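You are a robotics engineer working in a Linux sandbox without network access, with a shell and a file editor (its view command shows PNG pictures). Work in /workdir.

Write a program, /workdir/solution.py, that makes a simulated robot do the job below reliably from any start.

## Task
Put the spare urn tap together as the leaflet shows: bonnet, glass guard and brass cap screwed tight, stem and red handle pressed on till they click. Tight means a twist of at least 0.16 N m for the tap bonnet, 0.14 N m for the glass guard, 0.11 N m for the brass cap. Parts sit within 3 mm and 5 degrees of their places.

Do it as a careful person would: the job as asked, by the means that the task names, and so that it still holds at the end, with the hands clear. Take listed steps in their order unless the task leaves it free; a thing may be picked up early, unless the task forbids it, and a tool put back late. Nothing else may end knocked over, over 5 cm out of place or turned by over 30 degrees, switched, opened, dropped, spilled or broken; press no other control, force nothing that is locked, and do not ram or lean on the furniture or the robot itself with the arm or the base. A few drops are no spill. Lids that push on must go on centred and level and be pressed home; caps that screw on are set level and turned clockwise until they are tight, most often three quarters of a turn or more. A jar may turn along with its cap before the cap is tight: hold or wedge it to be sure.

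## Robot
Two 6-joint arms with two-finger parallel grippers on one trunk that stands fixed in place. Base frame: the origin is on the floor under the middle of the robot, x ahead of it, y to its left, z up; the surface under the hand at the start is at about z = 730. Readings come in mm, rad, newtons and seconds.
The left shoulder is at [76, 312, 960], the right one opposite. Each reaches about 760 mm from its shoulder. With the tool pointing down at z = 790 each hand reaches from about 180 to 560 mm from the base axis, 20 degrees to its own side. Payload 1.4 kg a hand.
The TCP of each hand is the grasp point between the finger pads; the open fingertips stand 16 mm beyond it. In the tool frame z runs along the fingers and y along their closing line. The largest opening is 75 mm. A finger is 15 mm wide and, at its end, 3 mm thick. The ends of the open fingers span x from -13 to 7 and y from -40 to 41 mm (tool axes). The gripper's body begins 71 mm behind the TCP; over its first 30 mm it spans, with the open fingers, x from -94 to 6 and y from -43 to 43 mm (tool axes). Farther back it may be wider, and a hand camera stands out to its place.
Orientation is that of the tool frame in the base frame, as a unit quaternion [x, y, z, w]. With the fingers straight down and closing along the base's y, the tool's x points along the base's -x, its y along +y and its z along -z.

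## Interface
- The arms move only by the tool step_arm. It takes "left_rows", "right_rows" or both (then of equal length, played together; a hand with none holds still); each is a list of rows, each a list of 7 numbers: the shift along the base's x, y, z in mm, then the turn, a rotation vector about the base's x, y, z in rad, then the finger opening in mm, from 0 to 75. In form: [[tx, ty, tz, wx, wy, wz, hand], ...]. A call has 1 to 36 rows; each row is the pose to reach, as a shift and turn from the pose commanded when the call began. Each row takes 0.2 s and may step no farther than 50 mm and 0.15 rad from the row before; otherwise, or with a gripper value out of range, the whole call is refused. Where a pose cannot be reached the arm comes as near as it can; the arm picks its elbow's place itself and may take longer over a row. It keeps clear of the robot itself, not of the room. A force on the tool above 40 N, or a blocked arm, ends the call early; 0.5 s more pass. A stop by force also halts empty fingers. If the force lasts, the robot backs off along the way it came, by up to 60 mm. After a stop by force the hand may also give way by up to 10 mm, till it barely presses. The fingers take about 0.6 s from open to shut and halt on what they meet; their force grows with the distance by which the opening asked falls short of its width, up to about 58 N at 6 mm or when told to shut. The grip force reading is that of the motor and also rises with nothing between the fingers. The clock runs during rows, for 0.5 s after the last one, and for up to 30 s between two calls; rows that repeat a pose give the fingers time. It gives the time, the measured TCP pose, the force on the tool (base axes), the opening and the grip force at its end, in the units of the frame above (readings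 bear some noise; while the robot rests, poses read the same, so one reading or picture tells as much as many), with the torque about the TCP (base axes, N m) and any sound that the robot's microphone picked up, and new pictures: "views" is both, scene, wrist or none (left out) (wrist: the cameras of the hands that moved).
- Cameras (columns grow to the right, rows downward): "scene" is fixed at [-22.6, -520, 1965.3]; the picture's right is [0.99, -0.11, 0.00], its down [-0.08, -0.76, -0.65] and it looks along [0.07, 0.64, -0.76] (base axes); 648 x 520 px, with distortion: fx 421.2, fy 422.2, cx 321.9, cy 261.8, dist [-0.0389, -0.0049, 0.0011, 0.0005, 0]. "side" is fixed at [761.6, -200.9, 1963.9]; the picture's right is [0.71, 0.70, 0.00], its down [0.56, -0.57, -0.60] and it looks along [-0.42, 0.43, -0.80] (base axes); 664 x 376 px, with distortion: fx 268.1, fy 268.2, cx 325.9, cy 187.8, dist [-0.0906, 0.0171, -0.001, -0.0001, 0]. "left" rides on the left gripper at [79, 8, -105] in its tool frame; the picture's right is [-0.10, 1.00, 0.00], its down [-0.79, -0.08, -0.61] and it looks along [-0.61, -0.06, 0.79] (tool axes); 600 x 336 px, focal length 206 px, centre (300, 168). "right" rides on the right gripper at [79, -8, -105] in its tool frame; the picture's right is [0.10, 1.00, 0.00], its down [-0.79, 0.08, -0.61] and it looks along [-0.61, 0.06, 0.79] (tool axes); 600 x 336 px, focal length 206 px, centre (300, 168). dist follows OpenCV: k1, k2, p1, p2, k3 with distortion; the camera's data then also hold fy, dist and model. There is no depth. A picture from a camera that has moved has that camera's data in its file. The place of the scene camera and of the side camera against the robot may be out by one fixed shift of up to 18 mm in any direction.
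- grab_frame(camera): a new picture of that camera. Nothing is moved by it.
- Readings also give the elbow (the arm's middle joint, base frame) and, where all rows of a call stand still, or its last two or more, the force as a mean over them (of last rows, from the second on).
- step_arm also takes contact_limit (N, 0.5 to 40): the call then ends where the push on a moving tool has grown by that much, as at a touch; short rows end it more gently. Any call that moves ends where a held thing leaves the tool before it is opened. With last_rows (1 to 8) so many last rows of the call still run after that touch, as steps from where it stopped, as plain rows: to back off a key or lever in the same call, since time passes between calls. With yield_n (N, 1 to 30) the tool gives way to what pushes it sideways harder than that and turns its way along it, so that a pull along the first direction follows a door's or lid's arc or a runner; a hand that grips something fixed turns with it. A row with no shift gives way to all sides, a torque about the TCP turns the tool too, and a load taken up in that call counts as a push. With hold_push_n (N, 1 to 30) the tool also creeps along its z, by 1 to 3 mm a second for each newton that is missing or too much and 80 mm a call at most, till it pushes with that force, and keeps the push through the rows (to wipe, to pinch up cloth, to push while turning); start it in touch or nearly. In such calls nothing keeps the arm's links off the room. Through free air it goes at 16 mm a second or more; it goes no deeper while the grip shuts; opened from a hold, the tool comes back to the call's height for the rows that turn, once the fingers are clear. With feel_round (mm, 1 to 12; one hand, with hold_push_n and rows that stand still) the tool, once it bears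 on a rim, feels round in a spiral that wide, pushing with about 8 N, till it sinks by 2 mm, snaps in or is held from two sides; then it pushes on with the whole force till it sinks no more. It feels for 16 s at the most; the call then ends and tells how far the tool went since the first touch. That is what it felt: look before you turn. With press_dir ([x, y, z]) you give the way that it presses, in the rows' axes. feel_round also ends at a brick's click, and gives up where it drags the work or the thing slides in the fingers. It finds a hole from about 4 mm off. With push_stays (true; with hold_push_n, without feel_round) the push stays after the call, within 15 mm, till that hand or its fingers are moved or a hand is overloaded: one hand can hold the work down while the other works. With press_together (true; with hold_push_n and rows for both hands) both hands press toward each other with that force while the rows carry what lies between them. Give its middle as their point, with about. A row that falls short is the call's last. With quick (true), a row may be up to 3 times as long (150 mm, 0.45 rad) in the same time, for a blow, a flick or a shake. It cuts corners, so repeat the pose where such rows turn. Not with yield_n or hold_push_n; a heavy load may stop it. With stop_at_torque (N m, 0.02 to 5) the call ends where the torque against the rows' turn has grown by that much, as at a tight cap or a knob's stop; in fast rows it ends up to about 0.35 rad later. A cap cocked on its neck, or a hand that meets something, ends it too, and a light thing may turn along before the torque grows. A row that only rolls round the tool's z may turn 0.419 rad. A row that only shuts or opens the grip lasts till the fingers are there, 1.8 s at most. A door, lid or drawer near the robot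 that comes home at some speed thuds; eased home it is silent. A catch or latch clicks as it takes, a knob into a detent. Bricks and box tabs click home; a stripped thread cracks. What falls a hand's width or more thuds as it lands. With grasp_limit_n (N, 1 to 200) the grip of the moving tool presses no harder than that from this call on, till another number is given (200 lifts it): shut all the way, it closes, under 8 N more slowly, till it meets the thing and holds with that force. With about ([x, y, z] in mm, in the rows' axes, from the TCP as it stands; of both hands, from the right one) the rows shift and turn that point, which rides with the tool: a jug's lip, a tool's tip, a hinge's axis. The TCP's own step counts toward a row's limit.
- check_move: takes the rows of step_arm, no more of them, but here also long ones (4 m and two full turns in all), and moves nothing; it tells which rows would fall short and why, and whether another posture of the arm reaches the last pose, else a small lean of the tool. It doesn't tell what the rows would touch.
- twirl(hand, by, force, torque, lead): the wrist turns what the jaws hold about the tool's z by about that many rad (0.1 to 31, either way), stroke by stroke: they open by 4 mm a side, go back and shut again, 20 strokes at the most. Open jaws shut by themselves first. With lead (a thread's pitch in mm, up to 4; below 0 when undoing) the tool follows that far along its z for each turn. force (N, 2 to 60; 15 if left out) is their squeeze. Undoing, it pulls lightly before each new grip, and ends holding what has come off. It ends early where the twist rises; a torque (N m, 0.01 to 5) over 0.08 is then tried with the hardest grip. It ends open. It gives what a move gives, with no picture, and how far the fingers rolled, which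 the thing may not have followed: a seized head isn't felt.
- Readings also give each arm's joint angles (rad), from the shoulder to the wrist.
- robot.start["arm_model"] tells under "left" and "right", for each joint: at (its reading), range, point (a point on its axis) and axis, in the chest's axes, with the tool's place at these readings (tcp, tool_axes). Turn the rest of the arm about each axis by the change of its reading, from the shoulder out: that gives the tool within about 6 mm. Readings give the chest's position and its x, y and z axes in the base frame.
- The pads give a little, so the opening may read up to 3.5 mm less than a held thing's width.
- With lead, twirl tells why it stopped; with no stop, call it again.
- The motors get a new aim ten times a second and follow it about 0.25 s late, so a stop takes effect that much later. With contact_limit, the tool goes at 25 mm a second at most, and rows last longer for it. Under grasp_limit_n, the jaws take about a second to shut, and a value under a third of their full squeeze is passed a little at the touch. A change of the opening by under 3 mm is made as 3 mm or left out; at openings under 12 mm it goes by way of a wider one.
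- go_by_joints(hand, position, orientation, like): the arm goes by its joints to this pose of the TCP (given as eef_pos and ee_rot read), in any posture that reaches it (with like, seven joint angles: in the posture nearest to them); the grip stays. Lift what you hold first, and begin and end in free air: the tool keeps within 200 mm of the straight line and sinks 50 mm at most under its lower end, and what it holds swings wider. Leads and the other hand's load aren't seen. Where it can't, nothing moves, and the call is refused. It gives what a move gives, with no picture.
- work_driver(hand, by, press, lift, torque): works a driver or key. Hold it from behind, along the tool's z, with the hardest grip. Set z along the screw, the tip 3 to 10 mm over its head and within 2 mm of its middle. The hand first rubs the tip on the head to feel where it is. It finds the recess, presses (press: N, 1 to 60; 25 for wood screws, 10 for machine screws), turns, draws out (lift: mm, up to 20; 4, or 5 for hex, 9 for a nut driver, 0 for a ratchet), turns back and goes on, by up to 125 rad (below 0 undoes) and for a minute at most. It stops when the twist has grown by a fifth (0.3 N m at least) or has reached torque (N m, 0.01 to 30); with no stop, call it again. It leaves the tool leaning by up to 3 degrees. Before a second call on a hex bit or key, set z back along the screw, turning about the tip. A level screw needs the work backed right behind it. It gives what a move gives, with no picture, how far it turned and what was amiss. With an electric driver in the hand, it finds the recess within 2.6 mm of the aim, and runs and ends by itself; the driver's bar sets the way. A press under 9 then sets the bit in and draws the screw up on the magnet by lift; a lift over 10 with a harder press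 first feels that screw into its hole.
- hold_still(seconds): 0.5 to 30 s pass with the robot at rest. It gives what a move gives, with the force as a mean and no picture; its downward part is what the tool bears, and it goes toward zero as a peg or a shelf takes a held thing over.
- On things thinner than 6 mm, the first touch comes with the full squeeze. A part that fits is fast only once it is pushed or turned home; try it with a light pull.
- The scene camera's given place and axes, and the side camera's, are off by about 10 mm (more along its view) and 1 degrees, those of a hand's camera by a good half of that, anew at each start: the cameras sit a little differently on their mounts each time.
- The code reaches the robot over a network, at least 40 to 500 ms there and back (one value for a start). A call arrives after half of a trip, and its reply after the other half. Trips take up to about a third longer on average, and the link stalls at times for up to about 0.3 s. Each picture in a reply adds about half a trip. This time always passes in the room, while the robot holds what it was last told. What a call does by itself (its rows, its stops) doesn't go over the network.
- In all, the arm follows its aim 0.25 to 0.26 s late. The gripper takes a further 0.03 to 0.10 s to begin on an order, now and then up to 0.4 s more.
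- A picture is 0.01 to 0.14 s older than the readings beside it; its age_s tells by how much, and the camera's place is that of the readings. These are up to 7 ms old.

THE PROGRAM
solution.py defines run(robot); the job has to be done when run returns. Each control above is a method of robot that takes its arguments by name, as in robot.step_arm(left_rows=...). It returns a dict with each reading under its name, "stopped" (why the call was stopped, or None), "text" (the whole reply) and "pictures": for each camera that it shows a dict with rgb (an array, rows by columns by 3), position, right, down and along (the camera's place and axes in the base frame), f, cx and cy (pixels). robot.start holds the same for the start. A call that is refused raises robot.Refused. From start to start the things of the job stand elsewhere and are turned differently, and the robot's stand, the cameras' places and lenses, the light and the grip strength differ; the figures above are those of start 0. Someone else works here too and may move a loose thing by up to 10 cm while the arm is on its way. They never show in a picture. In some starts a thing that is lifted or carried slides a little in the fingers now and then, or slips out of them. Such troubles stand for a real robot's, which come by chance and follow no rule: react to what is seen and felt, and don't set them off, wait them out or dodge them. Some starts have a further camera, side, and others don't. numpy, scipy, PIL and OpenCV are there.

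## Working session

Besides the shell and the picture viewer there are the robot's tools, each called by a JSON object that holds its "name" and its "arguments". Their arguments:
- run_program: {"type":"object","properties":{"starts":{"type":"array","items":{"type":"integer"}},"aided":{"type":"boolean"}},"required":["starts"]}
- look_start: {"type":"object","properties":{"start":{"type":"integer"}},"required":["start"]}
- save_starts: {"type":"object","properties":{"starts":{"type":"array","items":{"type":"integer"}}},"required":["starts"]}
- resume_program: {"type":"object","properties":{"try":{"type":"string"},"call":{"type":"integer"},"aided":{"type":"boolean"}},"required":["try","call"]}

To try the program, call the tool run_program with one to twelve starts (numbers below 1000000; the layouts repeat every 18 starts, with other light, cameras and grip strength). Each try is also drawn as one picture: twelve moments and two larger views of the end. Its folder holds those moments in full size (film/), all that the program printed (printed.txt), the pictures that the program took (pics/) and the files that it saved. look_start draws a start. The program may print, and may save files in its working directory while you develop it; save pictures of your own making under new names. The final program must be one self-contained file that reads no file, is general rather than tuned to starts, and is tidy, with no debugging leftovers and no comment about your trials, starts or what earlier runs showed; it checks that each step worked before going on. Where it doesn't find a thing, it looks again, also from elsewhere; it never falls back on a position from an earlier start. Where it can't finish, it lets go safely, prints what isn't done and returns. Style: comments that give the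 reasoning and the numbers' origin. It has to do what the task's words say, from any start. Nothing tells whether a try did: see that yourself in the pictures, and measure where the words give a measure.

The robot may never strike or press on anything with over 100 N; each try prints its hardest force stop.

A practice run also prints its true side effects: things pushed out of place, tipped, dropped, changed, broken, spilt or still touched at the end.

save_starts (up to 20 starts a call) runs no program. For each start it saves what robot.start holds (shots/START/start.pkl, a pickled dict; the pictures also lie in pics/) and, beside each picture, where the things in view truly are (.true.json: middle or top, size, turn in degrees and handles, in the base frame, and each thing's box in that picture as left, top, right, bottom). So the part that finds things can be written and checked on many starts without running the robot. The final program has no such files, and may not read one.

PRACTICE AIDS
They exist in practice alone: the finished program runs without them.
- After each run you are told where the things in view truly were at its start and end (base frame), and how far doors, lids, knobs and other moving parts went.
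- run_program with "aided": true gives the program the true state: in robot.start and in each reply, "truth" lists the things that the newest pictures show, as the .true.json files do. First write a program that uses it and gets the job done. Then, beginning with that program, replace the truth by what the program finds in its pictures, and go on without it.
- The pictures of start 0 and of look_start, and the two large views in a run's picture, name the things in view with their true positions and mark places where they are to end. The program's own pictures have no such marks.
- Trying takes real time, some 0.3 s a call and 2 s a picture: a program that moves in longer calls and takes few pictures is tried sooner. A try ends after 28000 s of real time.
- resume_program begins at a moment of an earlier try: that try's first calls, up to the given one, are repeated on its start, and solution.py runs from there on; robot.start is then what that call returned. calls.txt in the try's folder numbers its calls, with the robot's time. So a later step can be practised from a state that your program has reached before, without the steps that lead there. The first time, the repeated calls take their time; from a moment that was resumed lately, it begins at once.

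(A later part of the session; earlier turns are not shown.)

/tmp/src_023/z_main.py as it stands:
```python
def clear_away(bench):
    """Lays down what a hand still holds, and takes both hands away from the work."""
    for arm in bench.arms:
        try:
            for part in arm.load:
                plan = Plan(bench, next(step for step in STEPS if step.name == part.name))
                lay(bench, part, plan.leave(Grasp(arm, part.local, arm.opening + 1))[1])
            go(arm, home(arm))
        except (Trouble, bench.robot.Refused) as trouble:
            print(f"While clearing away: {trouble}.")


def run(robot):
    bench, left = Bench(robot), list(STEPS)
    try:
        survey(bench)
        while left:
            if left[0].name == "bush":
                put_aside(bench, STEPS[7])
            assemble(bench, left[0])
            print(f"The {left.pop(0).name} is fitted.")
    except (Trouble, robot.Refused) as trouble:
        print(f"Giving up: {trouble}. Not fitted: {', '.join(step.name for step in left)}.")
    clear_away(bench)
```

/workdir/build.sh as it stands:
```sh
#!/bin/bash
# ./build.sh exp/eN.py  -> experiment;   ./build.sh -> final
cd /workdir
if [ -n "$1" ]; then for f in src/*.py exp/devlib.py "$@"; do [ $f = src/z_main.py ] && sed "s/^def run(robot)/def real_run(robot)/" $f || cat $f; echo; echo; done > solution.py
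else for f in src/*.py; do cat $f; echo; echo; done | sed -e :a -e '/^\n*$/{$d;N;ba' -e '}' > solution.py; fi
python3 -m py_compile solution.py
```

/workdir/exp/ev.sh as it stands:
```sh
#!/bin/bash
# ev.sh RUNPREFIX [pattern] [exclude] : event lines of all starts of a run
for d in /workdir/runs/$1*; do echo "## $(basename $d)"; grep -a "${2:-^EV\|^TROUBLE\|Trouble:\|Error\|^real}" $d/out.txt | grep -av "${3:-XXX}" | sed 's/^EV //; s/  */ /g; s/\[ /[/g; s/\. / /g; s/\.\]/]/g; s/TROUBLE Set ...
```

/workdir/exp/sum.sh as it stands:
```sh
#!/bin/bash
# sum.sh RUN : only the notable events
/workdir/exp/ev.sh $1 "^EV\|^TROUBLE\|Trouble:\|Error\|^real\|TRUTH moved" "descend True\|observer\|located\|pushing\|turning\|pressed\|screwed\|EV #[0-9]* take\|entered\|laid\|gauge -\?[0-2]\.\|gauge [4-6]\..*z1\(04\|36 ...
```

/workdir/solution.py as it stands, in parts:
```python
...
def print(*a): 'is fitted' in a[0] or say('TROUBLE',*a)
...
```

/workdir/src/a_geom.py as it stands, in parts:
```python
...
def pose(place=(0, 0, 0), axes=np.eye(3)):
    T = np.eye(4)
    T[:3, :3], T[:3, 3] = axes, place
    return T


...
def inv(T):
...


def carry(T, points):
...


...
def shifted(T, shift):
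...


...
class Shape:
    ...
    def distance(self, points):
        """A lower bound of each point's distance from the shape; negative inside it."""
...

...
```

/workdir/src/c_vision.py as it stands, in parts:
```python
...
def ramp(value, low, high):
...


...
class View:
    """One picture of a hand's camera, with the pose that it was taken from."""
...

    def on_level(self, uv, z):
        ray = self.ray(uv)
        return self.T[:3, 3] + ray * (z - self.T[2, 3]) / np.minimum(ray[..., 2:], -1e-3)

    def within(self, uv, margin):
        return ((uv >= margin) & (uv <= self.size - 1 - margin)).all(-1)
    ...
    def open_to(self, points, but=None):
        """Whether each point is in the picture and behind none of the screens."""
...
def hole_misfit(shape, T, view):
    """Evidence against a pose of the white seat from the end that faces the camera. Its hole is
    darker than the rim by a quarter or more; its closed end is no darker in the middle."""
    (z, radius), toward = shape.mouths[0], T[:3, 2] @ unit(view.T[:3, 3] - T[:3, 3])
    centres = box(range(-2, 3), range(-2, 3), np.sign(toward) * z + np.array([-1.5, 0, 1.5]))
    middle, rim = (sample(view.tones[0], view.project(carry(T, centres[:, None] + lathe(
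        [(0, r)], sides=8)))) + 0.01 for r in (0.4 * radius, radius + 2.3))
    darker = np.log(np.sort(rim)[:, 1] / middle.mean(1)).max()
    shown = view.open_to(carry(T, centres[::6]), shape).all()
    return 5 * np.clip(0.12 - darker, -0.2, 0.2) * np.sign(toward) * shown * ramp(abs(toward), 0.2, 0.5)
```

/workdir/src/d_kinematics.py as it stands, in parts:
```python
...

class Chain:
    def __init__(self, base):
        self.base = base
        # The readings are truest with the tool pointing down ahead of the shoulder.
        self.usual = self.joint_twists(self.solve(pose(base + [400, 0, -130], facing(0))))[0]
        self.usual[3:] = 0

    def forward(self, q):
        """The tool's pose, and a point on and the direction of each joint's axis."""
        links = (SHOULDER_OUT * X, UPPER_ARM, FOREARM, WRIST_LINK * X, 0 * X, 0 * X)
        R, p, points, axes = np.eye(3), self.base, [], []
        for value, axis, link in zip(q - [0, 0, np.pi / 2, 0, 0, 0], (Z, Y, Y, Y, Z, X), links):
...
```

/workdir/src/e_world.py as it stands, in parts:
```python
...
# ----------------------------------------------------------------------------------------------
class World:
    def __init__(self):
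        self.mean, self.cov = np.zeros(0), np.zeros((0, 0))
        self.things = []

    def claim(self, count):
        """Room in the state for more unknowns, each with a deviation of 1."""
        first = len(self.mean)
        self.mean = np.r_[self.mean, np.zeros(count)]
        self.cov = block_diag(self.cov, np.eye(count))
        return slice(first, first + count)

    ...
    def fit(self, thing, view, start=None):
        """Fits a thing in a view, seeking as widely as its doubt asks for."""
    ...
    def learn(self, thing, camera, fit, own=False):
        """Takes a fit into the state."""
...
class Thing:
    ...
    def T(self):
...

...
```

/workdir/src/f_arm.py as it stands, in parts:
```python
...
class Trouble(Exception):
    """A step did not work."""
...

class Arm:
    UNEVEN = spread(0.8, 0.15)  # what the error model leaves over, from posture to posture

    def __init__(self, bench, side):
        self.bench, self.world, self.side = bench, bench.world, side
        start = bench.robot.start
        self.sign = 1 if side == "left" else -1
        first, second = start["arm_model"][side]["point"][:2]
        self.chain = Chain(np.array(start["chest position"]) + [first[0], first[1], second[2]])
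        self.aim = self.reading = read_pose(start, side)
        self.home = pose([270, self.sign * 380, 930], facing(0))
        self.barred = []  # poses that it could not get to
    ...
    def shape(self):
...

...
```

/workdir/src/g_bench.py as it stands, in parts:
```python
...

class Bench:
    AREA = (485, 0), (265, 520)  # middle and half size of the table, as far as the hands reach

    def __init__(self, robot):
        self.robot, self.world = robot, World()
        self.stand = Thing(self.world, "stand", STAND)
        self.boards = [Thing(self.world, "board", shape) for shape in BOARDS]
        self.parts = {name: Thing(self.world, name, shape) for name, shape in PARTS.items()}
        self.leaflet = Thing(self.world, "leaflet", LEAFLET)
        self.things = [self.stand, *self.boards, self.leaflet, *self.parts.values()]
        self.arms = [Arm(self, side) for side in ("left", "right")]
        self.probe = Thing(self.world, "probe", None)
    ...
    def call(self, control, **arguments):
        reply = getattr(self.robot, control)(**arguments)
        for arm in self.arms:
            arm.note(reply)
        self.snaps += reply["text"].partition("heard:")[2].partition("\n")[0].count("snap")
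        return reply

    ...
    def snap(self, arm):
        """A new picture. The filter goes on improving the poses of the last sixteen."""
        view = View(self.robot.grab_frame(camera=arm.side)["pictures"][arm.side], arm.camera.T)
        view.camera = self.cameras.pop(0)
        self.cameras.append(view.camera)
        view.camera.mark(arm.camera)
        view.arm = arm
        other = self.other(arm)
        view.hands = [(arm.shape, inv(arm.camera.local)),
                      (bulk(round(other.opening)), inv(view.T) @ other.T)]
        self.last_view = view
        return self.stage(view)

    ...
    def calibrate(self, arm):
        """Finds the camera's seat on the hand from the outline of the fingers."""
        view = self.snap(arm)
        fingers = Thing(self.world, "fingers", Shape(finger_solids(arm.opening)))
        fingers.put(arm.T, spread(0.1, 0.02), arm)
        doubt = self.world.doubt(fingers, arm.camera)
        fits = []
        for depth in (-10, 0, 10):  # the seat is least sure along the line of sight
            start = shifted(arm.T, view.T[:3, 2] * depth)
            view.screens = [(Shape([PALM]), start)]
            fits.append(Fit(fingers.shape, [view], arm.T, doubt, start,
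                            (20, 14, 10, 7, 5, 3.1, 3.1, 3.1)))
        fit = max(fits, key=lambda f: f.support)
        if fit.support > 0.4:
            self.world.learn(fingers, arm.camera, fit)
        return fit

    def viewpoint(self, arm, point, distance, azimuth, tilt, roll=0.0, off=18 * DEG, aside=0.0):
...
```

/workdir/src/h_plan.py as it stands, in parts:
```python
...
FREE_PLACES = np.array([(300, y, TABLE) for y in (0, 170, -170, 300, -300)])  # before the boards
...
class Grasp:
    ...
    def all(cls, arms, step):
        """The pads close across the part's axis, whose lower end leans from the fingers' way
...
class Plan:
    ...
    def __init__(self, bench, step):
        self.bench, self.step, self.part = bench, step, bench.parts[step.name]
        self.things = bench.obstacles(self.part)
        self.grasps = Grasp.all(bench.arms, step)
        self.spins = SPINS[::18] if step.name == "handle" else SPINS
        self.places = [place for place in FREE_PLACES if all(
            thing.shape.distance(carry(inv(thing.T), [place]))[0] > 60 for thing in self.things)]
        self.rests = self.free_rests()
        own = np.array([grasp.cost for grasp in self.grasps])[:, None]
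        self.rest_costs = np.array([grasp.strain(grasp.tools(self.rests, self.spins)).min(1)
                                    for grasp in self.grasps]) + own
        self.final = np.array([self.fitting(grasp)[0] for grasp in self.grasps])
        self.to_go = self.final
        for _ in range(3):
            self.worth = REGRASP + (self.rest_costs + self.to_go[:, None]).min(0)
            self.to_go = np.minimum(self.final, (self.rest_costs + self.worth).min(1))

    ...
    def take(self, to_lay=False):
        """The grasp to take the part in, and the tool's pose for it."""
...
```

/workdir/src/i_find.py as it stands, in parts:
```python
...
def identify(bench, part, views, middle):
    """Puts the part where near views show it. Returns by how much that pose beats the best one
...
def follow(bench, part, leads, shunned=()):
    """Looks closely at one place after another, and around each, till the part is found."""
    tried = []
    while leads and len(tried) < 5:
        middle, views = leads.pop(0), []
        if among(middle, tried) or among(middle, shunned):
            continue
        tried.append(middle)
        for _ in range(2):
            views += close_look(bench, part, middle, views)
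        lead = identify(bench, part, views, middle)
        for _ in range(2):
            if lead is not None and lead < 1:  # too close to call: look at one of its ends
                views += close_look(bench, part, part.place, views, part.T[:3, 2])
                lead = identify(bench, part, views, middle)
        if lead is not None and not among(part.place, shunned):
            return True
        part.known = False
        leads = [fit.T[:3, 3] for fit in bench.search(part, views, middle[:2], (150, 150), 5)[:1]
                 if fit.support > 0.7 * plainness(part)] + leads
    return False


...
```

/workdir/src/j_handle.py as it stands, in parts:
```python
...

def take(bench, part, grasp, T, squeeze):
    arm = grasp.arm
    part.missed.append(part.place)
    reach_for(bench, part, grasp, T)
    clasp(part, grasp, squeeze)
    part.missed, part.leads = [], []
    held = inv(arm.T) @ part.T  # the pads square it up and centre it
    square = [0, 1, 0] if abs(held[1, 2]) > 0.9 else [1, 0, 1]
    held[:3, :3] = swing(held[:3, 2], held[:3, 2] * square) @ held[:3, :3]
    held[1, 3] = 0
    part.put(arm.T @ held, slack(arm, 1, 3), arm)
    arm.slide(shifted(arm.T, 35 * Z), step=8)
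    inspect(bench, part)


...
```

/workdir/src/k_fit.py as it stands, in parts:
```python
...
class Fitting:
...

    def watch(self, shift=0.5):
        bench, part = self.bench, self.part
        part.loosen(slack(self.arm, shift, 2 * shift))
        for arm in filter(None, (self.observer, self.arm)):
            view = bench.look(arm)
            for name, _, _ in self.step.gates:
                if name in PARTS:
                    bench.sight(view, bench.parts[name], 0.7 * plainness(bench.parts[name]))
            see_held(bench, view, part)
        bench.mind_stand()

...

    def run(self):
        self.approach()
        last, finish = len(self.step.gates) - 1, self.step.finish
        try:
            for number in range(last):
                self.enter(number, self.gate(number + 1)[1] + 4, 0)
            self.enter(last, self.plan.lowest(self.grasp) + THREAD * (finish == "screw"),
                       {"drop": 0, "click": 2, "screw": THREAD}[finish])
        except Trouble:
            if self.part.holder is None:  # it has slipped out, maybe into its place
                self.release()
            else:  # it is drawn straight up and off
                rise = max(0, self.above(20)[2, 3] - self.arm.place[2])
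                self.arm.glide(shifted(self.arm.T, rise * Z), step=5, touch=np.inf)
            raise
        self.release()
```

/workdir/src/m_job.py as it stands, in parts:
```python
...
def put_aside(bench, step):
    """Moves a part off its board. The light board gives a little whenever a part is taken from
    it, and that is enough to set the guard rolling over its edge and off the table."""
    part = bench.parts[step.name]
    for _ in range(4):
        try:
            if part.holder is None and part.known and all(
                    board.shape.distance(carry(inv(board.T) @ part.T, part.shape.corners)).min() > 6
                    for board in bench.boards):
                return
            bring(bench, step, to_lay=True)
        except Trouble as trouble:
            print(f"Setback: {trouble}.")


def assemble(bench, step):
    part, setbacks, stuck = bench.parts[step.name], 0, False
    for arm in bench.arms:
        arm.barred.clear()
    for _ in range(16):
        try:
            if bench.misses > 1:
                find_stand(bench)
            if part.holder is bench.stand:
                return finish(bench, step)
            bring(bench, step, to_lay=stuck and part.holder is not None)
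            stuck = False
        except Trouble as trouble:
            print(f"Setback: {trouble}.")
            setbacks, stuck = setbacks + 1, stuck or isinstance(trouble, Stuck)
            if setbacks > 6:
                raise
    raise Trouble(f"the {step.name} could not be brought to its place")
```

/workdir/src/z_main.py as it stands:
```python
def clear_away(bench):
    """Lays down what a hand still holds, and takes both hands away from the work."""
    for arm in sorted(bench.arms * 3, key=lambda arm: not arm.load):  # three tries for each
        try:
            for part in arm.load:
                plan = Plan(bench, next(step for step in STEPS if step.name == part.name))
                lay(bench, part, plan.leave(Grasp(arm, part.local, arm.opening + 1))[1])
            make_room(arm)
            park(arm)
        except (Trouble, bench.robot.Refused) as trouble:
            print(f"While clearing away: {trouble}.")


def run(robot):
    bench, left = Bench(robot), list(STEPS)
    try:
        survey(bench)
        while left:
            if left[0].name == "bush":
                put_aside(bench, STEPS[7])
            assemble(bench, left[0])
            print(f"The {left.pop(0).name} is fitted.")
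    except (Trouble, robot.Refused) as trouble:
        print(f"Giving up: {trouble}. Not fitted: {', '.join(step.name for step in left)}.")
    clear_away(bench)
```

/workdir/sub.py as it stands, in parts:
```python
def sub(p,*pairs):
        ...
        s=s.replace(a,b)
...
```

{"name": "run_program", "arguments": {"starts": [20,30,21,27,28,29], "aided": true}}

```text
start 20: the program ran to its end; ended at 2142 s after 1172 calls; force stops 0; side effects: none; picture: runs/027_start20/film.png
truly, at the start (base frame, mm): tap service stand middle [511.0, -40.0, 776.0], turned -180.0 degrees; silicone seat middle [648.0, 185.0, 740.0], turned -92.0 degrees; tap spring middle [439.0, 235.0, 746.0], turned -30.0 degrees; rubber bush middle [586.0, -255.0, 745.0], turned 91.0 degrees; sight glass tube middle [473.0, -290.0, 783.0], turned -90.0 degrees; tap stem middle [623.0, 232.0, 741.0], turned -56.0 degrees; tap bonnet middle [545.0, 146.0, 758.0], turned 8.0 degrees; red tap handle middle [411.0, 126.0, 743.0], turned -122.0 degrees; glass guard middle [512.0, -340.0, 748.0], turned -77.0 degrees; brass cap middle [620.0, -181.0, 744.0], turned 165.0 degrees; second tap parts board middle [518.0, -250.0, 744.0], turned -90.0 degrees; first tap parts board middle [518.0, 200.0, 740.0], turned -90.0 degrees
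truly, at the end (base frame, mm): tap service stand middle [511.0, -40.0, 776.0], turned -180.0 degrees; silicone seat middle [511.0, -2.0, 810.0], turned 32.0 degrees; sight glass tube middle [512.0, -57.0, 862.0], turned -60.0 degrees; tap stem middle [511.0, -2.0, 835.0], turned -158.0 degrees; tap bonnet middle [511.0, -2.0, 828.0], turned -2.0 degrees; red tap handle middle [511.0, -2.0, 877.0], turned -180.0 degrees; glass guard middle [511.0, -56.0, 860.0], turned 133.0 degrees; brass cap middle [511.0, -56.0, 906.0], turned -172.0 degrees; second tap parts board middle [519.0, -252.0, 744.0], turned -89.0 degrees; first tap parts board middle [518.0, 200.0, 740.0], turned -90.0 degrees

start 30: the program ran to its end; ended at 2058 s after 1233 calls; force stops 0; side effects: none; picture: runs/027_start30/film.png
truly, at the start (base frame, mm): tap service stand middle [512.0, 83.0, 776.0], turned -109.0 degrees; silicone seat middle [662.0, 372.0, 752.0], turned -83.0 degrees; tap spring middle [508.0, 248.0, 746.0], turned 2.0 degrees; rubber bush middle [588.0, -219.0, 745.0], turned 80.0 degrees; sight glass tube middle [523.0, -190.0, 783.0], turned -90.0 degrees; tap stem middle [576.0, 196.0, 737.0], turned 130.0 degrees; tap bonnet middle [549.0, 321.0, 758.0], turned 64.0 degrees; red tap handle middle [499.0, 214.0, 743.0], turned 37.0 degrees; glass guard middle [661.0, -140.0, 750.0], turned 120.0 degrees; brass cap middle [604.0, -171.0, 746.0], turned 167.0 degrees; first tap parts board middle [568.0, 300.0, 740.0], turned -90.0 degrees
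truly, at the end (base frame, mm): tap service stand middle [512.0, 83.0, 776.0], turned -110.0 degrees; silicone seat middle [475.0, 95.0, 810.0], turned -112.0 degrees; rubber bush middle [526.0, 77.0, 821.0], turned 134.0 degrees; sight glass tube middle [526.0, 77.0, 862.0], turned -60.0 degrees; tap stem middle [475.0, 95.0, 835.0], turned 94.0 degrees; tap bonnet middle [476.0, 96.0, 828.0], turned 31.0 degrees; red tap handle middle [475.0, 95.0, 877.0], turned 70.0 degrees; glass guard middle [527.0, 78.0, 860.0], turned 109.0 degrees; brass cap middle [527.0, 78.0, 906.0], turned -163.0 degrees; first tap parts board middle [568.0, 300.0, 740.0], turned -90.0 degrees; second tap parts board middle [568.0, -150.0, 744.0], turned -90.0 degrees

start 21: the program ran to its end; ended at 2061 s after 1110 calls; force stops 0; side effects: none; picture: runs/027_start21/film.png
truly, at the start (base frame, mm): tap service stand middle [511.0, 105.0, 776.0], turned 24.0 degrees; silicone seat middle [559.0, 245.0, 752.0], turned -73.0 degrees; rubber bush middle [523.0, -130.0, 745.0], turned -70.0 degrees; sight glass tube middle [523.0, -190.0, 783.0], turned -90.0 degrees; tap stem middle [532.0, 347.0, 745.0], turned -157.0 degrees; tap bonnet middle [661.0, 279.0, 758.0], turned 31.0 degrees; red tap handle middle [481.0, 352.0, 745.0], turned 123.0 degrees; glass guard middle [666.0, -88.0, 750.0], turned 154.0 degrees; brass cap middle [616.0, -196.0, 746.0], turned -145.0 degrees; first tap parts board middle [568.0, 300.0, 740.0], turned -90.0 degrees
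truly, at the end (base frame, mm): tap service stand middle [511.0, 105.0, 776.0], turned 24.0 degrees; silicone seat middle [526.0, 70.0, 810.0], turned -97.0 degrees; rubber bush middle [504.0, 119.0, 821.0], turned -60.0 degrees; sight glass tube middle [504.0, 119.0, 862.0], turned -58.0 degrees; tap bonnet middle [526.0, 70.0, 828.0], turned 2.0 degrees; red tap handle middle [526.0, 70.0, 877.0], turned 24.0 degrees; glass guard middle [504.0, 119.0, 860.0], turned 130.0 degrees; brass cap middle [504.0, 119.0, 906.0], turned -108.0 degrees; first tap parts board middle [567.0, 301.0, 740.0], turned -90.0 degrees; second tap parts board middle [568.0, -150.0, 744.0], turned -90.0 degrees

start 27: the program ran to its end; ended at 1600 s after 1219 calls; force stops 0; side effects: none; picture: runs/027_start27/film.png
truly, at the start (base frame, mm): tap service stand middle [609.0, 86.0, 776.0], turned 167.0 degrees; silicone seat middle [482.0, 300.0, 752.0], turned -112.0 degrees; tap spring middle [564.0, 359.0, 746.0], turned 28.0 degrees; rubber bush middle [546.0, -107.0, 745.0], turned 22.0 degrees; sight glass tube middle [523.0, -190.0, 783.0], turned -90.0 degrees; tap stem middle [626.0, 389.0, 745.0], turned 149.0 degrees; tap bonnet middle [565.0, 313.0, 758.0], turned -57.0 degrees; red tap handle middle [520.0, 263.0, 745.0], turned -45.0 degrees; glass guard middle [481.0, -134.0, 750.0], turned 76.0 degrees; brass cap middle [549.0, -60.0, 743.0], turned 112.0 degrees; first tap parts board middle [571.0, 319.0, 740.0], turned -80.0 degrees
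truly, at the end (base frame, mm): tap service stand middle [610.0, 84.0, 776.0], turned 169.0 degrees; sight glass tube middle [608.0, 69.0, 862.0], turned -63.0 degrees; tap stem middle [617.0, 122.0, 835.0], turned -119.0 degrees; tap bonnet middle [617.0, 122.0, 828.0], turned -65.0 degrees; red tap handle middle [617.0, 122.0, 877.0], turned 169.0 degrees; glass guard middle [607.0, 69.0, 860.0], turned 144.0 degrees; brass cap middle [607.0, 69.0, 906.0], turned 88.0 degrees; first tap parts board middle [573.0, 320.0, 740.0], turned -80.0 degrees; second tap parts board middle [568.0, -149.0, 744.0], turned -90.0 degrees

start 28: the program ran to its end; ended at 2211 s after 1286 calls; force stops 0; side effects: none; picture: runs/027_start28/film.png
truly, at the start (base frame, mm): tap service stand middle [537.0, 27.0, 776.0], turned 32.0 degrees; silicone seat middle [500.0, 183.0, 752.0], turned -45.0 degrees; tap spring middle [574.0, 300.0, 746.0], turned 26.0 degrees; rubber bush middle [543.0, -289.0, 741.0], turned 6.0 degrees; sight glass tube middle [529.0, -240.0, 783.0], turned -90.0 degrees; tap stem middle [672.0, 289.0, 743.0], turned -15.0 degrees; tap bonnet middle [635.0, 246.0, 758.0], turned -180.0 degrees; red tap handle middle [549.0, 187.0, 745.0], turned 30.0 degrees; glass guard middle [533.0, -172.0, 752.0], turned -27.0 degrees; brass cap middle [487.0, -271.0, 746.0], turned 154.0 degrees
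truly, at the end (base frame, mm): tap service stand middle [537.0, 27.0, 776.0], turned 32.0 degrees; sight glass tube middle [529.0, 40.0, 862.0], turned -67.0 degrees; tap bonnet middle [558.0, -6.0, 828.0], turned 154.0 degrees; red tap handle middle [557.0, -6.0, 877.0], turned 32.0 degrees; glass guard middle [529.0, 40.0, 860.0], turned 168.0 degrees; brass cap middle [529.0, 40.0, 906.0], turned -176.0 degrees; first tap parts board middle [567.0, 250.0, 740.0], turned -90.0 degrees; second tap parts board middle [574.0, -200.0, 744.0], turned -90.0 degrees

start 29: the program ran to its end; ended at 1854 s after 1412 calls; force stops 0; side effects: none; picture: runs/027_start29/film.png
truly, at the start (base frame, mm): tap service stand middle [566.0, -42.0, 776.0], turned -32.0 degrees; silicone seat middle [591.0, 271.0, 752.0], turned -75.0 degrees; tap spring middle [493.0, 259.0, 746.0], turned -91.0 degrees; rubber bush middle [543.0, -316.0, 745.0], turned -84.0 degrees; sight glass tube middle [476.0, -297.0, 783.0], turned -85.0 degrees; tap stem middle [544.0, 237.0, 745.0], turned -67.0 degrees; tap bonnet middle [515.0, 127.0, 758.0], turned -104.0 degrees; red tap handle middle [585.0, 222.0, 745.0], turned 128.0 degrees; glass guard middle [610.0, -272.0, 752.0], turned 79.0 degrees; brass cap middle [544.0, -232.0, 746.0], turned -121.0 degrees; second tap parts board middle [517.0, -253.0, 744.0], turned -85.0 degrees; first tap parts board middle [512.0, 201.0, 740.0], turned -87.0 degrees
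truly, at the end (base frame, mm): tap service stand middle [562.0, -43.0, 776.0], turned -35.0 degrees; sight glass tube middle [571.0, -30.0, 862.0], turned -91.0 degrees; tap bonnet middle [540.0, -74.0, 828.0], turned -139.0 degrees; red tap handle middle [540.0, -74.0, 877.0], turned 145.0 degrees; glass guard middle [571.0, -30.0, 860.0], turned 129.0 degrees; brass cap middle [571.0, -30.0, 906.0], turned -109.0 degrees; second tap parts board middle [518.0, -253.0, 744.0], turned -85.0 degrees; first tap parts board middle [513.0, 201.0, 740.0], turned -87.0 degrees
```

```bash
cd /workdir && exp/sum.sh 027
```

```text
## 027_start20
= sea
#133 gauge -4.2 true(-0,-0,z80 yaw-151 tilt0)
= ste spr bon han asi bus tub gua
#845 gauge 6.5 true(0,-0,z137 yaw-47 tilt0)
= cap
real 2432 cpu 400 MB 328
## 027_start21
= sea ste spr bon han asi
 TRUTH moved glass guard [667.0, -88.0, 750.0] [674.0, -90.0, 750.0] tilt 85
 TRUTH moved glass guard [673.0, -90.0, 750.0] [669.0, -87.0, 750.0] tilt 87
= bus tub gua
#797 gauge 4.1 true(-1,-1,z137 yaw108 tilt0)
= cap
real 2314 cpu 351 MB 326
## 027_start27
= sea ste
 TRUTH moved tap stem [628.0, 391.0, 745.0] [633.0, 393.0, 745.0] tilt 97
= spr bon han asi bus tub gua cap
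real 1992 cpu 288 MB 330
## 027_start28
= sea ste
 TRUTH moved tap bonnet [635.0, 246.0, 758.0] [607.0, 258.0, 758.0] tilt 0
 TRUTH moved tap stem [298.0, -172.0, 737.0] [305.0, -169.0, 737.0] tilt 97
= spr bon han
#593 descend False h159.9 gate160.1 until145.0
= asi
 TRUTH moved glass guard [302.0, 171.0, 745.0] [306.0, 170.0, 744.0] tilt 92
= bus
#735 descend False h96.6 gate98.2 until94.2
= tub gua cap
real 2577 cpu 377 MB 385
## 027_start29
= sea ste spr bon
#355 descend False h116.4 gate117.5 until111.2
#388 descend False h115.6 gate117.4 until111.2
= han asi
 TRUTH moved glass guard [297.0, 172.0, 745.0] [293.0, 174.0, 744.0] tilt 92
= bus tub gua cap
real 2330 cpu 378 MB 326
## 027_start30
= sea ste spr bon han
 TRUTH moved red tap handle [293.0, 8.0, 740.0] [296.0, 7.0, 737.0] tilt 95
!! the fingers missed the handle.
= asi bus tub gua
#910 gauge 5.0 true(-0,-0,z137 yaw-140 tilt0)
= cap
real 2404 cpu 465 MB 327
```

```bash
cd /workdir && ./build.sh && awk 'length>100{print FILENAME":"FNR": "$0}' src/*.py; python3 - <<'E'
import ast,re,collections
s=open('solution.py').read();t=ast.parse(s)
names=collections.Counter(re.findall(r'[A-Za-z_]\w*',re.sub(r'#.*','',s)))
defs=set()
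for n in ast.walk(t):
    if isinstance(n,(ast.FunctionDef,ast.ClassDef)): defs.add(n.name)
    if isinstance(n,ast.alias): defs.add((n.asname or n.name).split('.')[0])
    if isinstance(n,ast.Attribute) and isinstance(n.ctx,ast.Store): defs.add(n.attr)
    if isinstance(n,ast.Name) and isinstance(n.ctx,ast.Store): defs.add(n.id)
print('once:',[d for d in defs if names[d]==1])
for f in ast.walk(t):
    if isinstance(f,ast.FunctionDef):
        st={n.id for n in ast.walk(f) if isinstance(n,ast.Name) and isinstance(n.ctx,ast.Store)}|{a.arg for a in f.args.args}
        ld={n.id for n in ast.walk(f) if isinstance(n,ast.Name) and isinstance(n.ctx,ast.Load)}
        u=st-ld-{'_','self','cls'}
        if u: print(f.name,u)
ld={n.attr for n in ast.walk(t) if isinstance(n,ast.Attribute) and isinstance(n.ctx,ast.Load)}
print('attrs never read',{n.attr for n in ast.walk(t) if isinstance(n,ast.Attribute) and isinstance(n.ctx,ast.Store)}-ld)
print('no doc',[f.name for f in ast.walk(t) if isinstance(f,(ast.FunctionDef,ast.ClassDef)) and not ast.get_docstring(f) and f.end_lineno-f.lineno>7])
print(len(s.splitlines()))
E
```

```text
src/c_vision.py:338:     return 5 * np.clip(0.12 - darker, -0.2, 0.2) * np.sign(toward) * shown * ramp(abs(toward), 0.2, 0.5)
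src/d_kinematics.py:40:         NaN, or if not strict, those with the wrist drawn in till the elbow is bent by 18 degrees."""
src/g_bench.py:291:                     + [fit(f.guess, shifted(f.T, 5 * way)) for f in rough[:2] for way in (Z, -Z)], 8)
src/h_plan.py:68:                     if min(hand.distance(carry(held, skin + off * Z)).min() for off in (-2, 2)) > -1:
once: ['on_level']
attrs never read set()
no doc ['finger_solids', 'Chain', 'World', 'Arm', 'Bench', 'take', 'assemble', 'run', '__init__', '__init__', '__init__', '__init__', 'note', '__init__', '__init__', 'seen', 'watch', 'run', 'fit']
2378
```

```bash
cd /workdir && python3 - <<'E'
from sub import *
s=open('src/a_geom.py').read()
open('src/a_geom.py','w').write('''"""Puts the spare urn tap together, in the order of its leaflet.

The arms' readings are too far off for fits of half a millimetre, so all is steered by the hand
cameras: the known shapes of stand, boards and parts are fitted to the edges in the pictures, and a
Kalman filter estimates their poses together with the errors of the arms. Each part is found,
taken (by way of the table if it has to be turned), lowered onto its neck while the other hand's
camera watches from the side, and then pressed till it clicks or turned till it is tight.
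"""
'''+s)
sub('src/c_vision.py','''    def on_level(self, uv, z):
        ray = self.ray(uv)
        return self.T[:3, 3] + ray * (z - self.T[2, 3]) / np.minimum(ray[..., 2:], -1e-3)

''','','''    shown = view.open_to(carry(T, centres[::6]), shape).all()
    return 5 * np.clip(0.12 - darker, -0.2, 0.2) * np.sign(toward) * shown * ramp(abs(toward), 0.2, 0.5)''',
'''    shown = view.open_to(carry(T, centres[::6]), shape).all() * ramp(abs(toward), 0.2, 0.5)
    return 5 * np.clip(0.12 - darker, -0.2, 0.2) * np.sign(toward) * shown''')
sub('src/d_kinematics.py','''        NaN, or if not strict, those with the wrist drawn in till the elbow is bent by 18 degrees."""''',
'''        NaN, or if not strict, those with the wrist drawn in till the elbow bends by 18 degrees."""''',
'''class Chain:
''','''class Chain:
    """The joints of one arm, from its shoulder at base."""

''')
sub('src/e_world.py','''class World:
''','''class World:
    """The filter's state: the errors of the arms, and a small twist on each thing's pose."""

''')
sub('src/f_arm.py','''class Arm:
''','''class Arm:
    """aim is the pose last ordered, reading the one that the robot tells, and T the true one."""

''')
sub('src/g_bench.py','''                    + [fit(f.guess, shifted(f.T, 5 * way)) for f in rough[:2] for way in (Z, -Z)], 8)''',
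'''                    + [fit(f.guess, shifted(f.T, up * Z)) for f in rough[:2] for up in (5, -5)], 8)''',
'''class Bench:
''','''class Bench:
    """The robot and all that is on the table."""

''','''        reply = getattr(self.robot, control)(**arguments)
''','''        try:
            reply = getattr(self.robot, control)(**arguments)
        except self.robot.Refused as refusal:
            raise Trouble(f"the robot refused an order ({refusal})") from refusal
''','''        view = View(self.robot.grab_frame(camera=arm.side)["pictures"][arm.side], arm.camera.T)
''','''        view = View(self.robot.grab_frame(camera=arm.side)["pictures"][arm.side], arm.camera.T)
''','''        fit = max(fits, key=lambda f: f.support)
        if fit.support > 0.4:
            self.world.learn(fingers, arm.camera, fit)
        return fit
''','''        fit = max(fits, key=lambda f: f.support)
        if fit.support > 0.4:
            self.world.learn(fingers, arm.camera, fit)
''')
sub('src/h_plan.py','''                    if min(hand.distance(carry(held, skin + off * Z)).min() for off in (-2, 2)) > -1:''',
'''                    if hand.distance(carry(held, np.r_[skin - 2 * Z, skin + 2 * Z])).min() > -1:''',
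'''        self.places = [place for place in FREE_PLACES if all(
            thing.shape.distance(carry(inv(thing.T), [place]))[0] > 60 for thing in self.things)]
''','''        gaps = np.min([thing.shape.distance(carry(inv(thing.T), FREE_PLACES))
                       for thing in self.things], axis=0)
        self.places = FREE_PLACES[gaps >= min(60, gaps.max())]
''')
sub('src/i_find.py','''        lead = identify(bench, part, views, middle)
        for _ in range(2):''','''        if not views:
            continue
        lead = identify(bench, part, views, middle)
        for _ in range(2):''')
sub('src/j_handle.py','''def take(bench, part, grasp, T, squeeze):
''','''def take(bench, part, grasp, T, squeeze):
    """Picks a part up, with the tool at T."""
''')
sub('src/k_fit.py','''    def watch(self, shift=0.5):
''','''    def watch(self, shift=0.5):
        """Looks with both cameras; the part may have slid by shift between the pads."""
''','''    def run(self):
''','''    def run(self):
        """Takes the part through all its gates, and leaves it there."""
''')
sub('src/m_job.py','''def assemble(bench, step):
''','''def assemble(bench, step):
    """Does one step of the leaflet. After a setback it goes on from what it then sees."""
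''')
sub('src/z_main.py','''        except (Trouble, bench.robot.Refused) as trouble:''','''        except Trouble as trouble:''','''    except (Trouble, robot.Refused) as trouble:''','''    except Trouble as trouble:''')
E
./build.sh && awk 'length>100{print FILENAME":"FNR": "$0}' src/*.py; cat src/z_main.py; ./build.sh exp/all.py
```

```text
def clear_away(bench):
    """Lays down what a hand still holds, and takes both hands away from the work."""
    for arm in sorted(bench.arms * 3, key=lambda arm: not arm.load):  # three tries for each
        try:
            for part in arm.load:
                plan = Plan(bench, next(step for step in STEPS if step.name == part.name))
                lay(bench, part, plan.leave(Grasp(arm, part.local, arm.opening + 1))[1])
            make_room(arm)
            park(arm)
        except Trouble as trouble:
            print(f"While clearing away: {trouble}.")


def run(robot):
    bench, left = Bench(robot), list(STEPS)
    try:
        survey(bench)
        while left:
            if left[0].name == "bush":
                put_aside(bench, STEPS[7])
            assemble(bench, left[0])
            print(f"The {left.pop(0).name} is fitted.")
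    except Trouble as trouble:
        print(f"Giving up: {trouble}. Not fitted: {', '.join(step.name for step in left)}.")
    clear_away(bench)
```

{"name": "run_program", "arguments": {"starts": [36,37,40,41,42,51], "aided": true}}

```text
start 36: the program ran to its end; ended at 2245 s after 1350 calls; force stops 0; side effects: none; picture: runs/028_start36/film.png
truly, at the start (base frame, mm): tap service stand middle [517.0, 15.0, 776.0], turned 4.0 degrees; silicone seat middle [557.0, 214.0, 752.0], turned 139.0 degrees; tap spring middle [608.0, 313.0, 746.0], turned 50.0 degrees; rubber bush middle [430.0, -136.0, 745.0], turned 41.0 degrees; sight glass tube middle [473.0, -240.0, 783.0], turned -90.0 degrees; tap stem middle [427.0, 319.0, 745.0], turned 25.0 degrees; tap bonnet middle [407.0, 168.0, 754.0], turned 125.0 degrees; red tap handle middle [570.0, 156.0, 741.0], turned -134.0 degrees; glass guard middle [557.0, -122.0, 750.0], turned -45.0 degrees; brass cap middle [516.0, -221.0, 746.0], turned 33.0 degrees; first tap parts board middle [518.0, 250.0, 740.0], turned -90.0 degrees; second tap parts board middle [518.0, -200.0, 744.0], turned -90.0 degrees
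truly, at the end (base frame, mm): tap service stand middle [517.0, 14.0, 776.0], turned 4.0 degrees; sight glass tube middle [515.0, 30.0, 862.0], turned -66.0 degrees; tap bonnet middle [519.0, -23.0, 828.0], turned 103.0 degrees; red tap handle middle [519.0, -24.0, 877.0], turned -176.0 degrees; glass guard middle [516.0, 30.0, 860.0], turned 113.0 degrees; brass cap middle [516.0, 30.0, 906.0], turned 47.0 degrees; first tap parts board middle [518.0, 250.0, 740.0], turned -90.0 degrees; second tap parts board middle [518.0, -201.0, 744.0], turned -90.0 degrees

start 37: the program ran to its end; ended at 1670 s after 1139 calls; force stops 0; side effects: none; picture: runs/028_start37/film.png
truly, at the start (base frame, mm): tap service stand middle [549.0, 43.0, 776.0], turned 113.0 degrees; silicone seat middle [588.0, 267.0, 752.0], turned 163.0 degrees; tap spring middle [477.0, 262.0, 746.0], turned 90.0 degrees; rubber bush middle [527.0, -218.0, 745.0], turned -21.0 degrees; sight glass tube middle [473.0, -240.0, 783.0], turned -90.0 degrees; tap stem middle [517.0, 362.0, 737.0], turned -117.0 degrees; tap bonnet middle [524.0, 176.0, 758.0], turned -34.0 degrees; red tap handle middle [548.0, 324.0, 745.0], turned 126.0 degrees; glass guard middle [508.0, -108.0, 749.0], turned 34.0 degrees; brass cap middle [422.0, -157.0, 746.0], turned 53.0 degrees; second tap parts board middle [518.0, -200.0, 744.0], turned -90.0 degrees
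truly, at the end (base frame, mm): tap service stand middle [549.0, 43.0, 776.0], turned 113.0 degrees; silicone seat middle [585.0, 57.0, 810.0], turned 142.0 degrees; sight glass tube middle [534.0, 38.0, 862.0], turned -64.0 degrees; tap bonnet middle [584.0, 58.0, 828.0], turned -41.0 degrees; red tap handle middle [585.0, 58.0, 877.0], turned 112.0 degrees; glass guard middle [535.0, 37.0, 860.0], turned -100.0 degrees; brass cap middle [535.0, 37.0, 906.0], turned 73.0 degrees; first tap parts board middle [526.0, 252.0, 740.0], turned -92.0 degrees; second tap parts board middle [518.0, -200.0, 744.0], turned -90.0 degrees

start 40: the program ran to its end; ended at 1851 s after 1198 calls; force stops 0; side effects: none; picture: runs/028_start40/film.png
truly, at the start (base frame, mm): tap service stand middle [564.0, -69.0, 776.0], turned 175.0 degrees; silicone seat middle [404.0, 227.0, 741.0], turned 95.0 degrees; tap spring middle [579.0, 161.0, 746.0], turned 98.0 degrees; rubber bush middle [578.0, -299.0, 745.0], turned 34.0 degrees; sight glass tube middle [469.0, -341.0, 783.0], turned -90.0 degrees; tap stem middle [472.0, 291.0, 737.0], turned -41.0 degrees; tap bonnet middle [449.0, 168.0, 758.0], turned 69.0 degrees; red tap handle middle [522.0, 105.0, 745.0], turned 34.0 degrees; glass guard middle [608.0, -354.0, 750.0], turned -165.0 degrees; brass cap middle [448.0, -235.0, 746.0], turned -60.0 degrees; second tap parts board middle [514.0, -301.0, 744.0], turned -90.0 degrees; first tap parts board middle [527.0, 150.0, 740.0], turned -90.0 degrees
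truly, at the end (base frame, mm): tap service stand middle [564.0, -70.0, 776.0], turned 174.0 degrees; silicone seat middle [568.0, -33.0, 810.0], turned -131.0 degrees; rubber bush middle [563.0, -86.0, 821.0], turned 67.0 degrees; sight glass tube middle [563.0, -86.0, 862.0], turned -56.0 degrees; tap bonnet middle [568.0, -32.0, 828.0], turned 31.0 degrees; red tap handle middle [568.0, -33.0, 877.0], turned 174.0 degrees; glass guard middle [563.0, -86.0, 860.0], turned 97.0 degrees; brass cap middle [563.0, -86.0, 906.0], turned 5.0 degrees; second tap parts board middle [517.0, -302.0, 744.0], turned -89.0 degrees; first tap parts board middle [528.0, 150.0, 740.0], turned -90.0 degrees

start 41: the program ran to its end; ended at 1722 s after 1101 calls; force stops 0; side effects: none; picture: runs/028_start41/film.png
truly, at the start (base frame, mm): tap service stand middle [514.0, 127.0, 776.0], turned 130.0 degrees; silicone seat middle [510.0, 397.0, 752.0], turned -143.0 degrees; tap spring middle [470.0, 439.0, 738.0], turned 168.0 degrees; rubber bush middle [542.0, -144.0, 745.0], turned 34.0 degrees; sight glass tube middle [478.0, -137.0, 783.0], turned -89.0 degrees; tap stem middle [491.0, 269.0, 745.0], turned 25.0 degrees; tap bonnet middle [411.0, 389.0, 755.0], turned -126.0 degrees; red tap handle middle [571.0, 348.0, 745.0], turned -91.0 degrees; glass guard middle [438.0, -127.0, 750.0], turned -32.0 degrees; brass cap middle [454.0, -52.0, 746.0], turned -99.0 degrees; first tap parts board middle [521.0, 337.0, 740.0], turned -91.0 degrees; second tap parts board middle [522.0, -96.0, 744.0], turned -89.0 degrees
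truly, at the end (base frame, mm): tap service stand middle [514.0, 127.0, 776.0], turned 130.0 degrees; sight glass tube middle [502.0, 117.0, 862.0], turned -63.0 degrees; tap bonnet middle [543.0, 152.0, 828.0], turned 123.0 degrees; red tap handle middle [544.0, 152.0, 877.0], turned 130.0 degrees; glass guard middle [502.0, 117.0, 860.0], turned 173.0 degrees; brass cap middle [502.0, 117.0, 906.0], turned -78.0 degrees; first tap parts board middle [521.0, 337.0, 740.0], turned -91.0 degrees; second tap parts board middle [529.0, -88.0, 744.0], turned -89.0 degrees

start 42: the program ran to its end; ended at 2171 s after 1194 calls; force stops 0; side effects: none; picture: runs/028_start42/film.png
truly, at the start (base frame, mm): tap service stand middle [532.0, -25.0, 776.0], turned -97.0 degrees; silicone seat middle [532.0, 202.0, 752.0], turned -59.0 degrees; tap spring middle [537.0, 254.0, 746.0], turned -88.0 degrees; rubber bush middle [553.0, -258.0, 745.0], turned -14.0 degrees; sight glass tube middle [523.0, -290.0, 783.0], turned -90.0 degrees; tap stem middle [604.0, 274.0, 745.0], turned 21.0 degrees; tap bonnet middle [632.0, 209.0, 758.0], turned 90.0 degrees; red tap handle middle [576.0, 168.0, 745.0], turned -29.0 degrees; glass guard middle [554.0, -205.0, 752.0], turned -54.0 degrees; brass cap middle [476.0, -313.0, 746.0], turned -73.0 degrees
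truly, at the end (base frame, mm): tap service stand middle [532.0, -26.0, 776.0], turned -97.0 degrees; silicone seat middle [494.0, -21.0, 810.0], turned -100.0 degrees; sight glass tube middle [549.0, -27.0, 862.0], turned -68.0 degrees; tap stem middle [494.0, -21.0, 835.0], turned 159.0 degrees; tap bonnet middle [495.0, -21.0, 828.0], turned 66.0 degrees; red tap handle middle [494.0, -21.0, 877.0], turned 84.0 degrees; glass guard middle [548.0, -28.0, 860.0], turned -89.0 degrees; brass cap middle [548.0, -28.0, 906.0], turned -31.0 degrees; second tap parts board middle [569.0, -250.0, 744.0], turned -90.0 degrees; first tap parts board middle [571.0, 207.0, 740.0], turned -89.0 degrees

start 51: the program ran to its end; ended at 1834 s after 1181 calls; force stops 0; side effects: none; picture: runs/028_start51/film.png
truly, at the start (base frame, mm): tap service stand middle [541.0, -78.0, 776.0], turned -125.0 degrees; silicone seat middle [398.0, 196.0, 741.0], turned 90.0 degrees; tap spring middle [481.0, 190.0, 746.0], turned -62.0 degrees; rubber bush middle [576.0, -278.0, 745.0], turned 107.0 degrees; sight glass tube middle [473.0, -340.0, 783.0], turned -90.0 degrees; tap stem middle [483.0, 267.0, 737.0], turned -128.0 degrees; tap bonnet middle [624.0, 234.0, 754.0], turned -31.0 degrees; red tap handle middle [527.0, 226.0, 744.0], turned 122.0 degrees; glass guard middle [515.0, -367.0, 752.0], turned 10.0 degrees; brass cap middle [514.0, -226.0, 746.0], turned -90.0 degrees; second tap parts board middle [518.0, -300.0, 744.0], turned -90.0 degrees; first tap parts board middle [518.0, 150.0, 740.0], turned -90.0 degrees
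truly, at the end (base frame, mm): tap service stand middle [541.0, -78.0, 776.0], turned -125.0 degrees; silicone seat middle [509.0, -56.0, 810.0], turned 87.0 degrees; sight glass tube middle [554.0, -88.0, 862.0], turned -65.0 degrees; tap bonnet middle [509.0, -56.0, 828.0], turned -63.0 degrees; red tap handle middle [509.0, -56.0, 877.0], turned 56.0 degrees; glass guard middle [554.0, -87.0, 860.0], turned -170.0 degrees; brass cap middle [554.0, -87.0, 906.0], turned -65.0 degrees; second tap parts board middle [518.0, -300.0, 744.0], turned -90.0 degrees; first tap parts board middle [519.0, 148.0, 740.0], turned -90.0 degrees
```

```bash
cd /workdir; exp/sum.sh 028
```

```text
## 028_start36
= sea ste
#154 descend False h121.2 gate121.9 until103.0
= spr bon han asi
 TRUTH moved glass guard [299.0, 170.0, 745.0] [303.0, 170.0, 744.0] tilt 92
 TRUTH moved glass guard [303.0, 170.0, 744.0] [308.0, 170.0, 744.0] tilt 92
= bus tub gua cap
real 2696 cpu 410 MB 327
## 028_start37
= sea ste spr bon han asi
 TRUTH moved glass guard [298.0, -169.0, 744.0] [302.0, -168.0, 744.0] tilt 92
= bus tub gua cap
real 2221 cpu 345 MB 356
## 028_start40
= sea ste spr bon han
 TRUTH moved red tap handle [303.0, -171.0, 737.0] [248.0, -218.0, 737.0] tilt 95
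= asi
 TRUTH moved glass guard [302.0, 170.0, 745.0] [310.0, 170.0, 744.0] tilt 92
= bus tub gua
#858 gauge 5.7 true(-0,-0,z137 yaw-76 tilt0)
= cap
real 2317 cpu 369 MB 327
## 028_start41
= sea ste spr bon han asi
 TRUTH moved rubber bush [546.0, -140.0, 745.0] [549.0, -137.0, 745.0] tilt 0
 TRUTH moved sight glass tube [484.0, -131.0, 783.0] [487.0, -128.0, 783.0] tilt 5
 TRUTH moved second tap parts board [526.0, -92.0, 744.0] [529.0, -89.0, 744.0] tilt 0
= bus tub gua
#779 gauge 5.2 true(0,-1,z137 yaw45 tilt0)
= cap
real 2239 cpu 381 MB 329
## 028_start42
= sea ste
!! the fingers missed the stem.
= spr bon han asi bus tub gua cap
real 2631 cpu 472 MB 326
## 028_start51
= sea ste spr bon han
#549 descend False h159.2 gate160.5 until145.0
= asi bus tub gua cap
real 2380 cpu 409 MB 327
```

View /workdir/runs/028_start41/film.png

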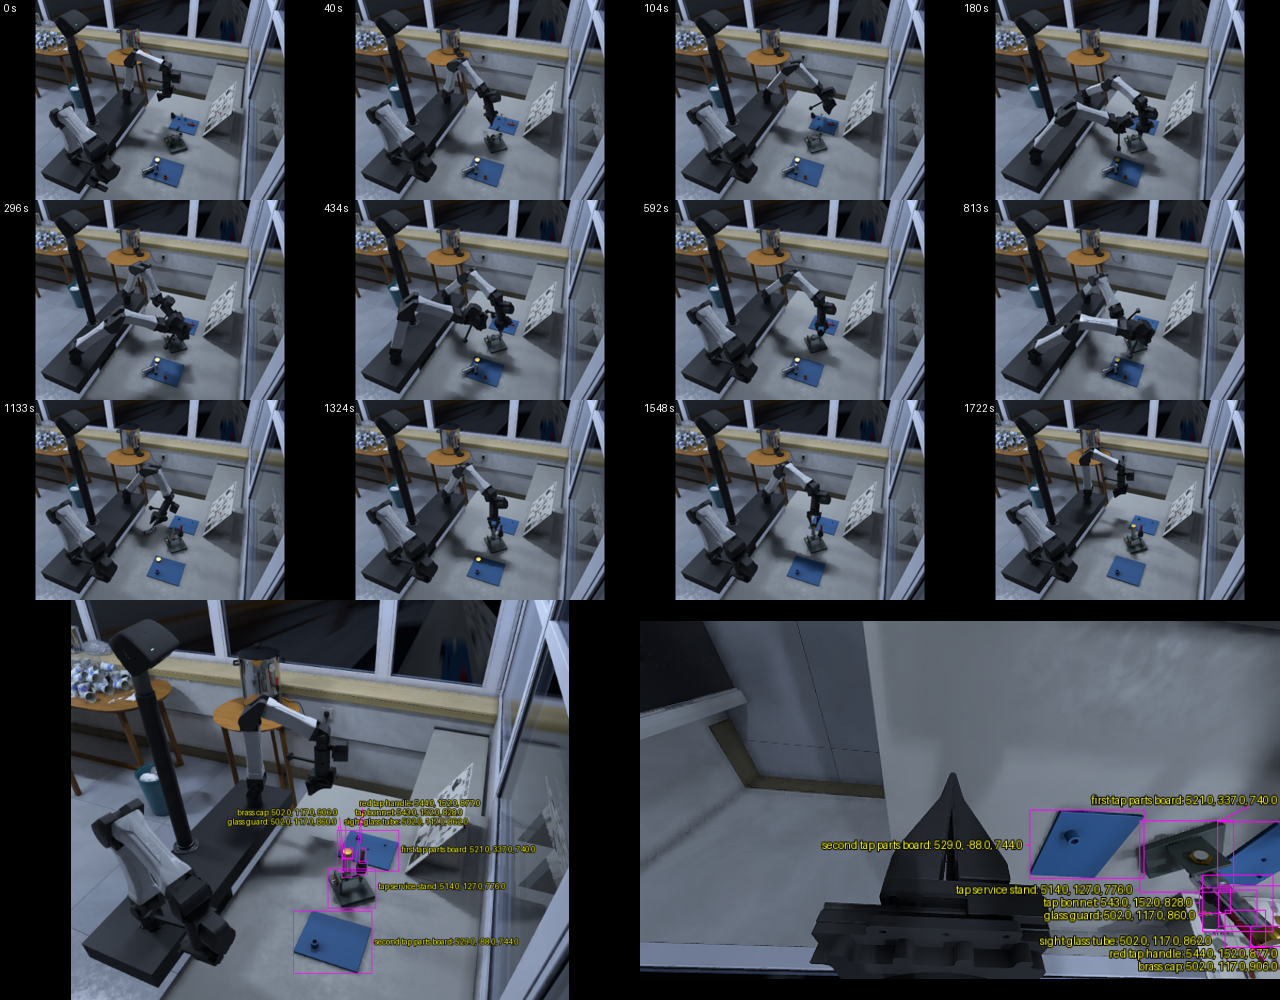

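```bash
cd /workdir && ./build.sh && cp solution.py final_v1.py && grep -c "" solution.py && grep -n "open(\|pickle\|truth\|say(" solution.py
```

```text
2399
```

```bash
cd /workdir && for d in runs/027* runs/028*; do echo -n "$(basename $d) "; grep -a "^EV =====\|^EV.*gauge" $d/out.txt | awk '/=====/{if(l!="")printf "%s:%s ",n,l; n=substr($3,1,3);l="";next}{match($0,/z[0-9]+ /);z=substr($0,RSTART+1,RLENGTH-2);match($0,/tilt[0-9]+/);l=z"/"substr($0,RSTART+4,RLENGTH-4)}END{print n":"l}'; done
```

```text
027_start20 sea:80/0 ste:106/0 spr:105/0 bon:98/0 han:148/0 bus:91/0 tub:132/0 gua:130/0 cap:176/0
027_start21 sea:80/0 ste:106/0 spr:105/0 bon:98/0 han:148/0 bus:91/0 tub:132/0 gua:130/0 cap:176/0
027_start27 sea:80/0 ste:106/0 spr:105/0 bon:98/0 han:148/0 bus:91/0 tub:132/0 gua:130/0 cap:176/0
027_start28 sea:80/0 ste:106/0 spr:105/0 bon:98/0 han:148/0 bus:91/0 tub:132/0 gua:130/0 cap:176/0
027_start29 sea:80/0 ste:106/0 spr:105/0 bon:98/0 han:148/0 bus:91/0 tub:132/0 gua:130/0 cap:176/0
027_start30 sea:80/0 ste:106/0 spr:105/0 bon:98/0 han:148/0 bus:91/0 tub:132/0 gua:130/0 cap:176/0
028_start36 sea:80/0 ste:106/0 spr:105/0 bon:98/0 han:148/0 bus:91/0 tub:132/0 gua:130/0 cap:176/0
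028_start37 sea:80/0 ste:106/0 spr:105/0 bon:98/0 han:148/0 bus:91/0 tub:132/0 gua:130/0 cap:176/0
028_start40 sea:80/0 ste:106/0 spr:105/0 bon:98/0 han:148/0 bus:91/0 tub:132/0 gua:130/0 cap:176/0
028_start41 sea:80/0 ste:106/0 spr:105/0 bon:98/0 han:148/0 bus:91/0 tub:132/0 gua:130/0 cap:176/0
028_start42 sea:80/0 ste:106/0 spr:105/0 bon:98/0 han:148/0 bus:91/0 tub:132/0 gua:130/0 cap:176/0
028_start51 sea:80/0 ste:106/0 spr:105/0 bon:98/0 han:148/0 bus:91/0 tub:132/0 gua:130/0 cap:176/0
```

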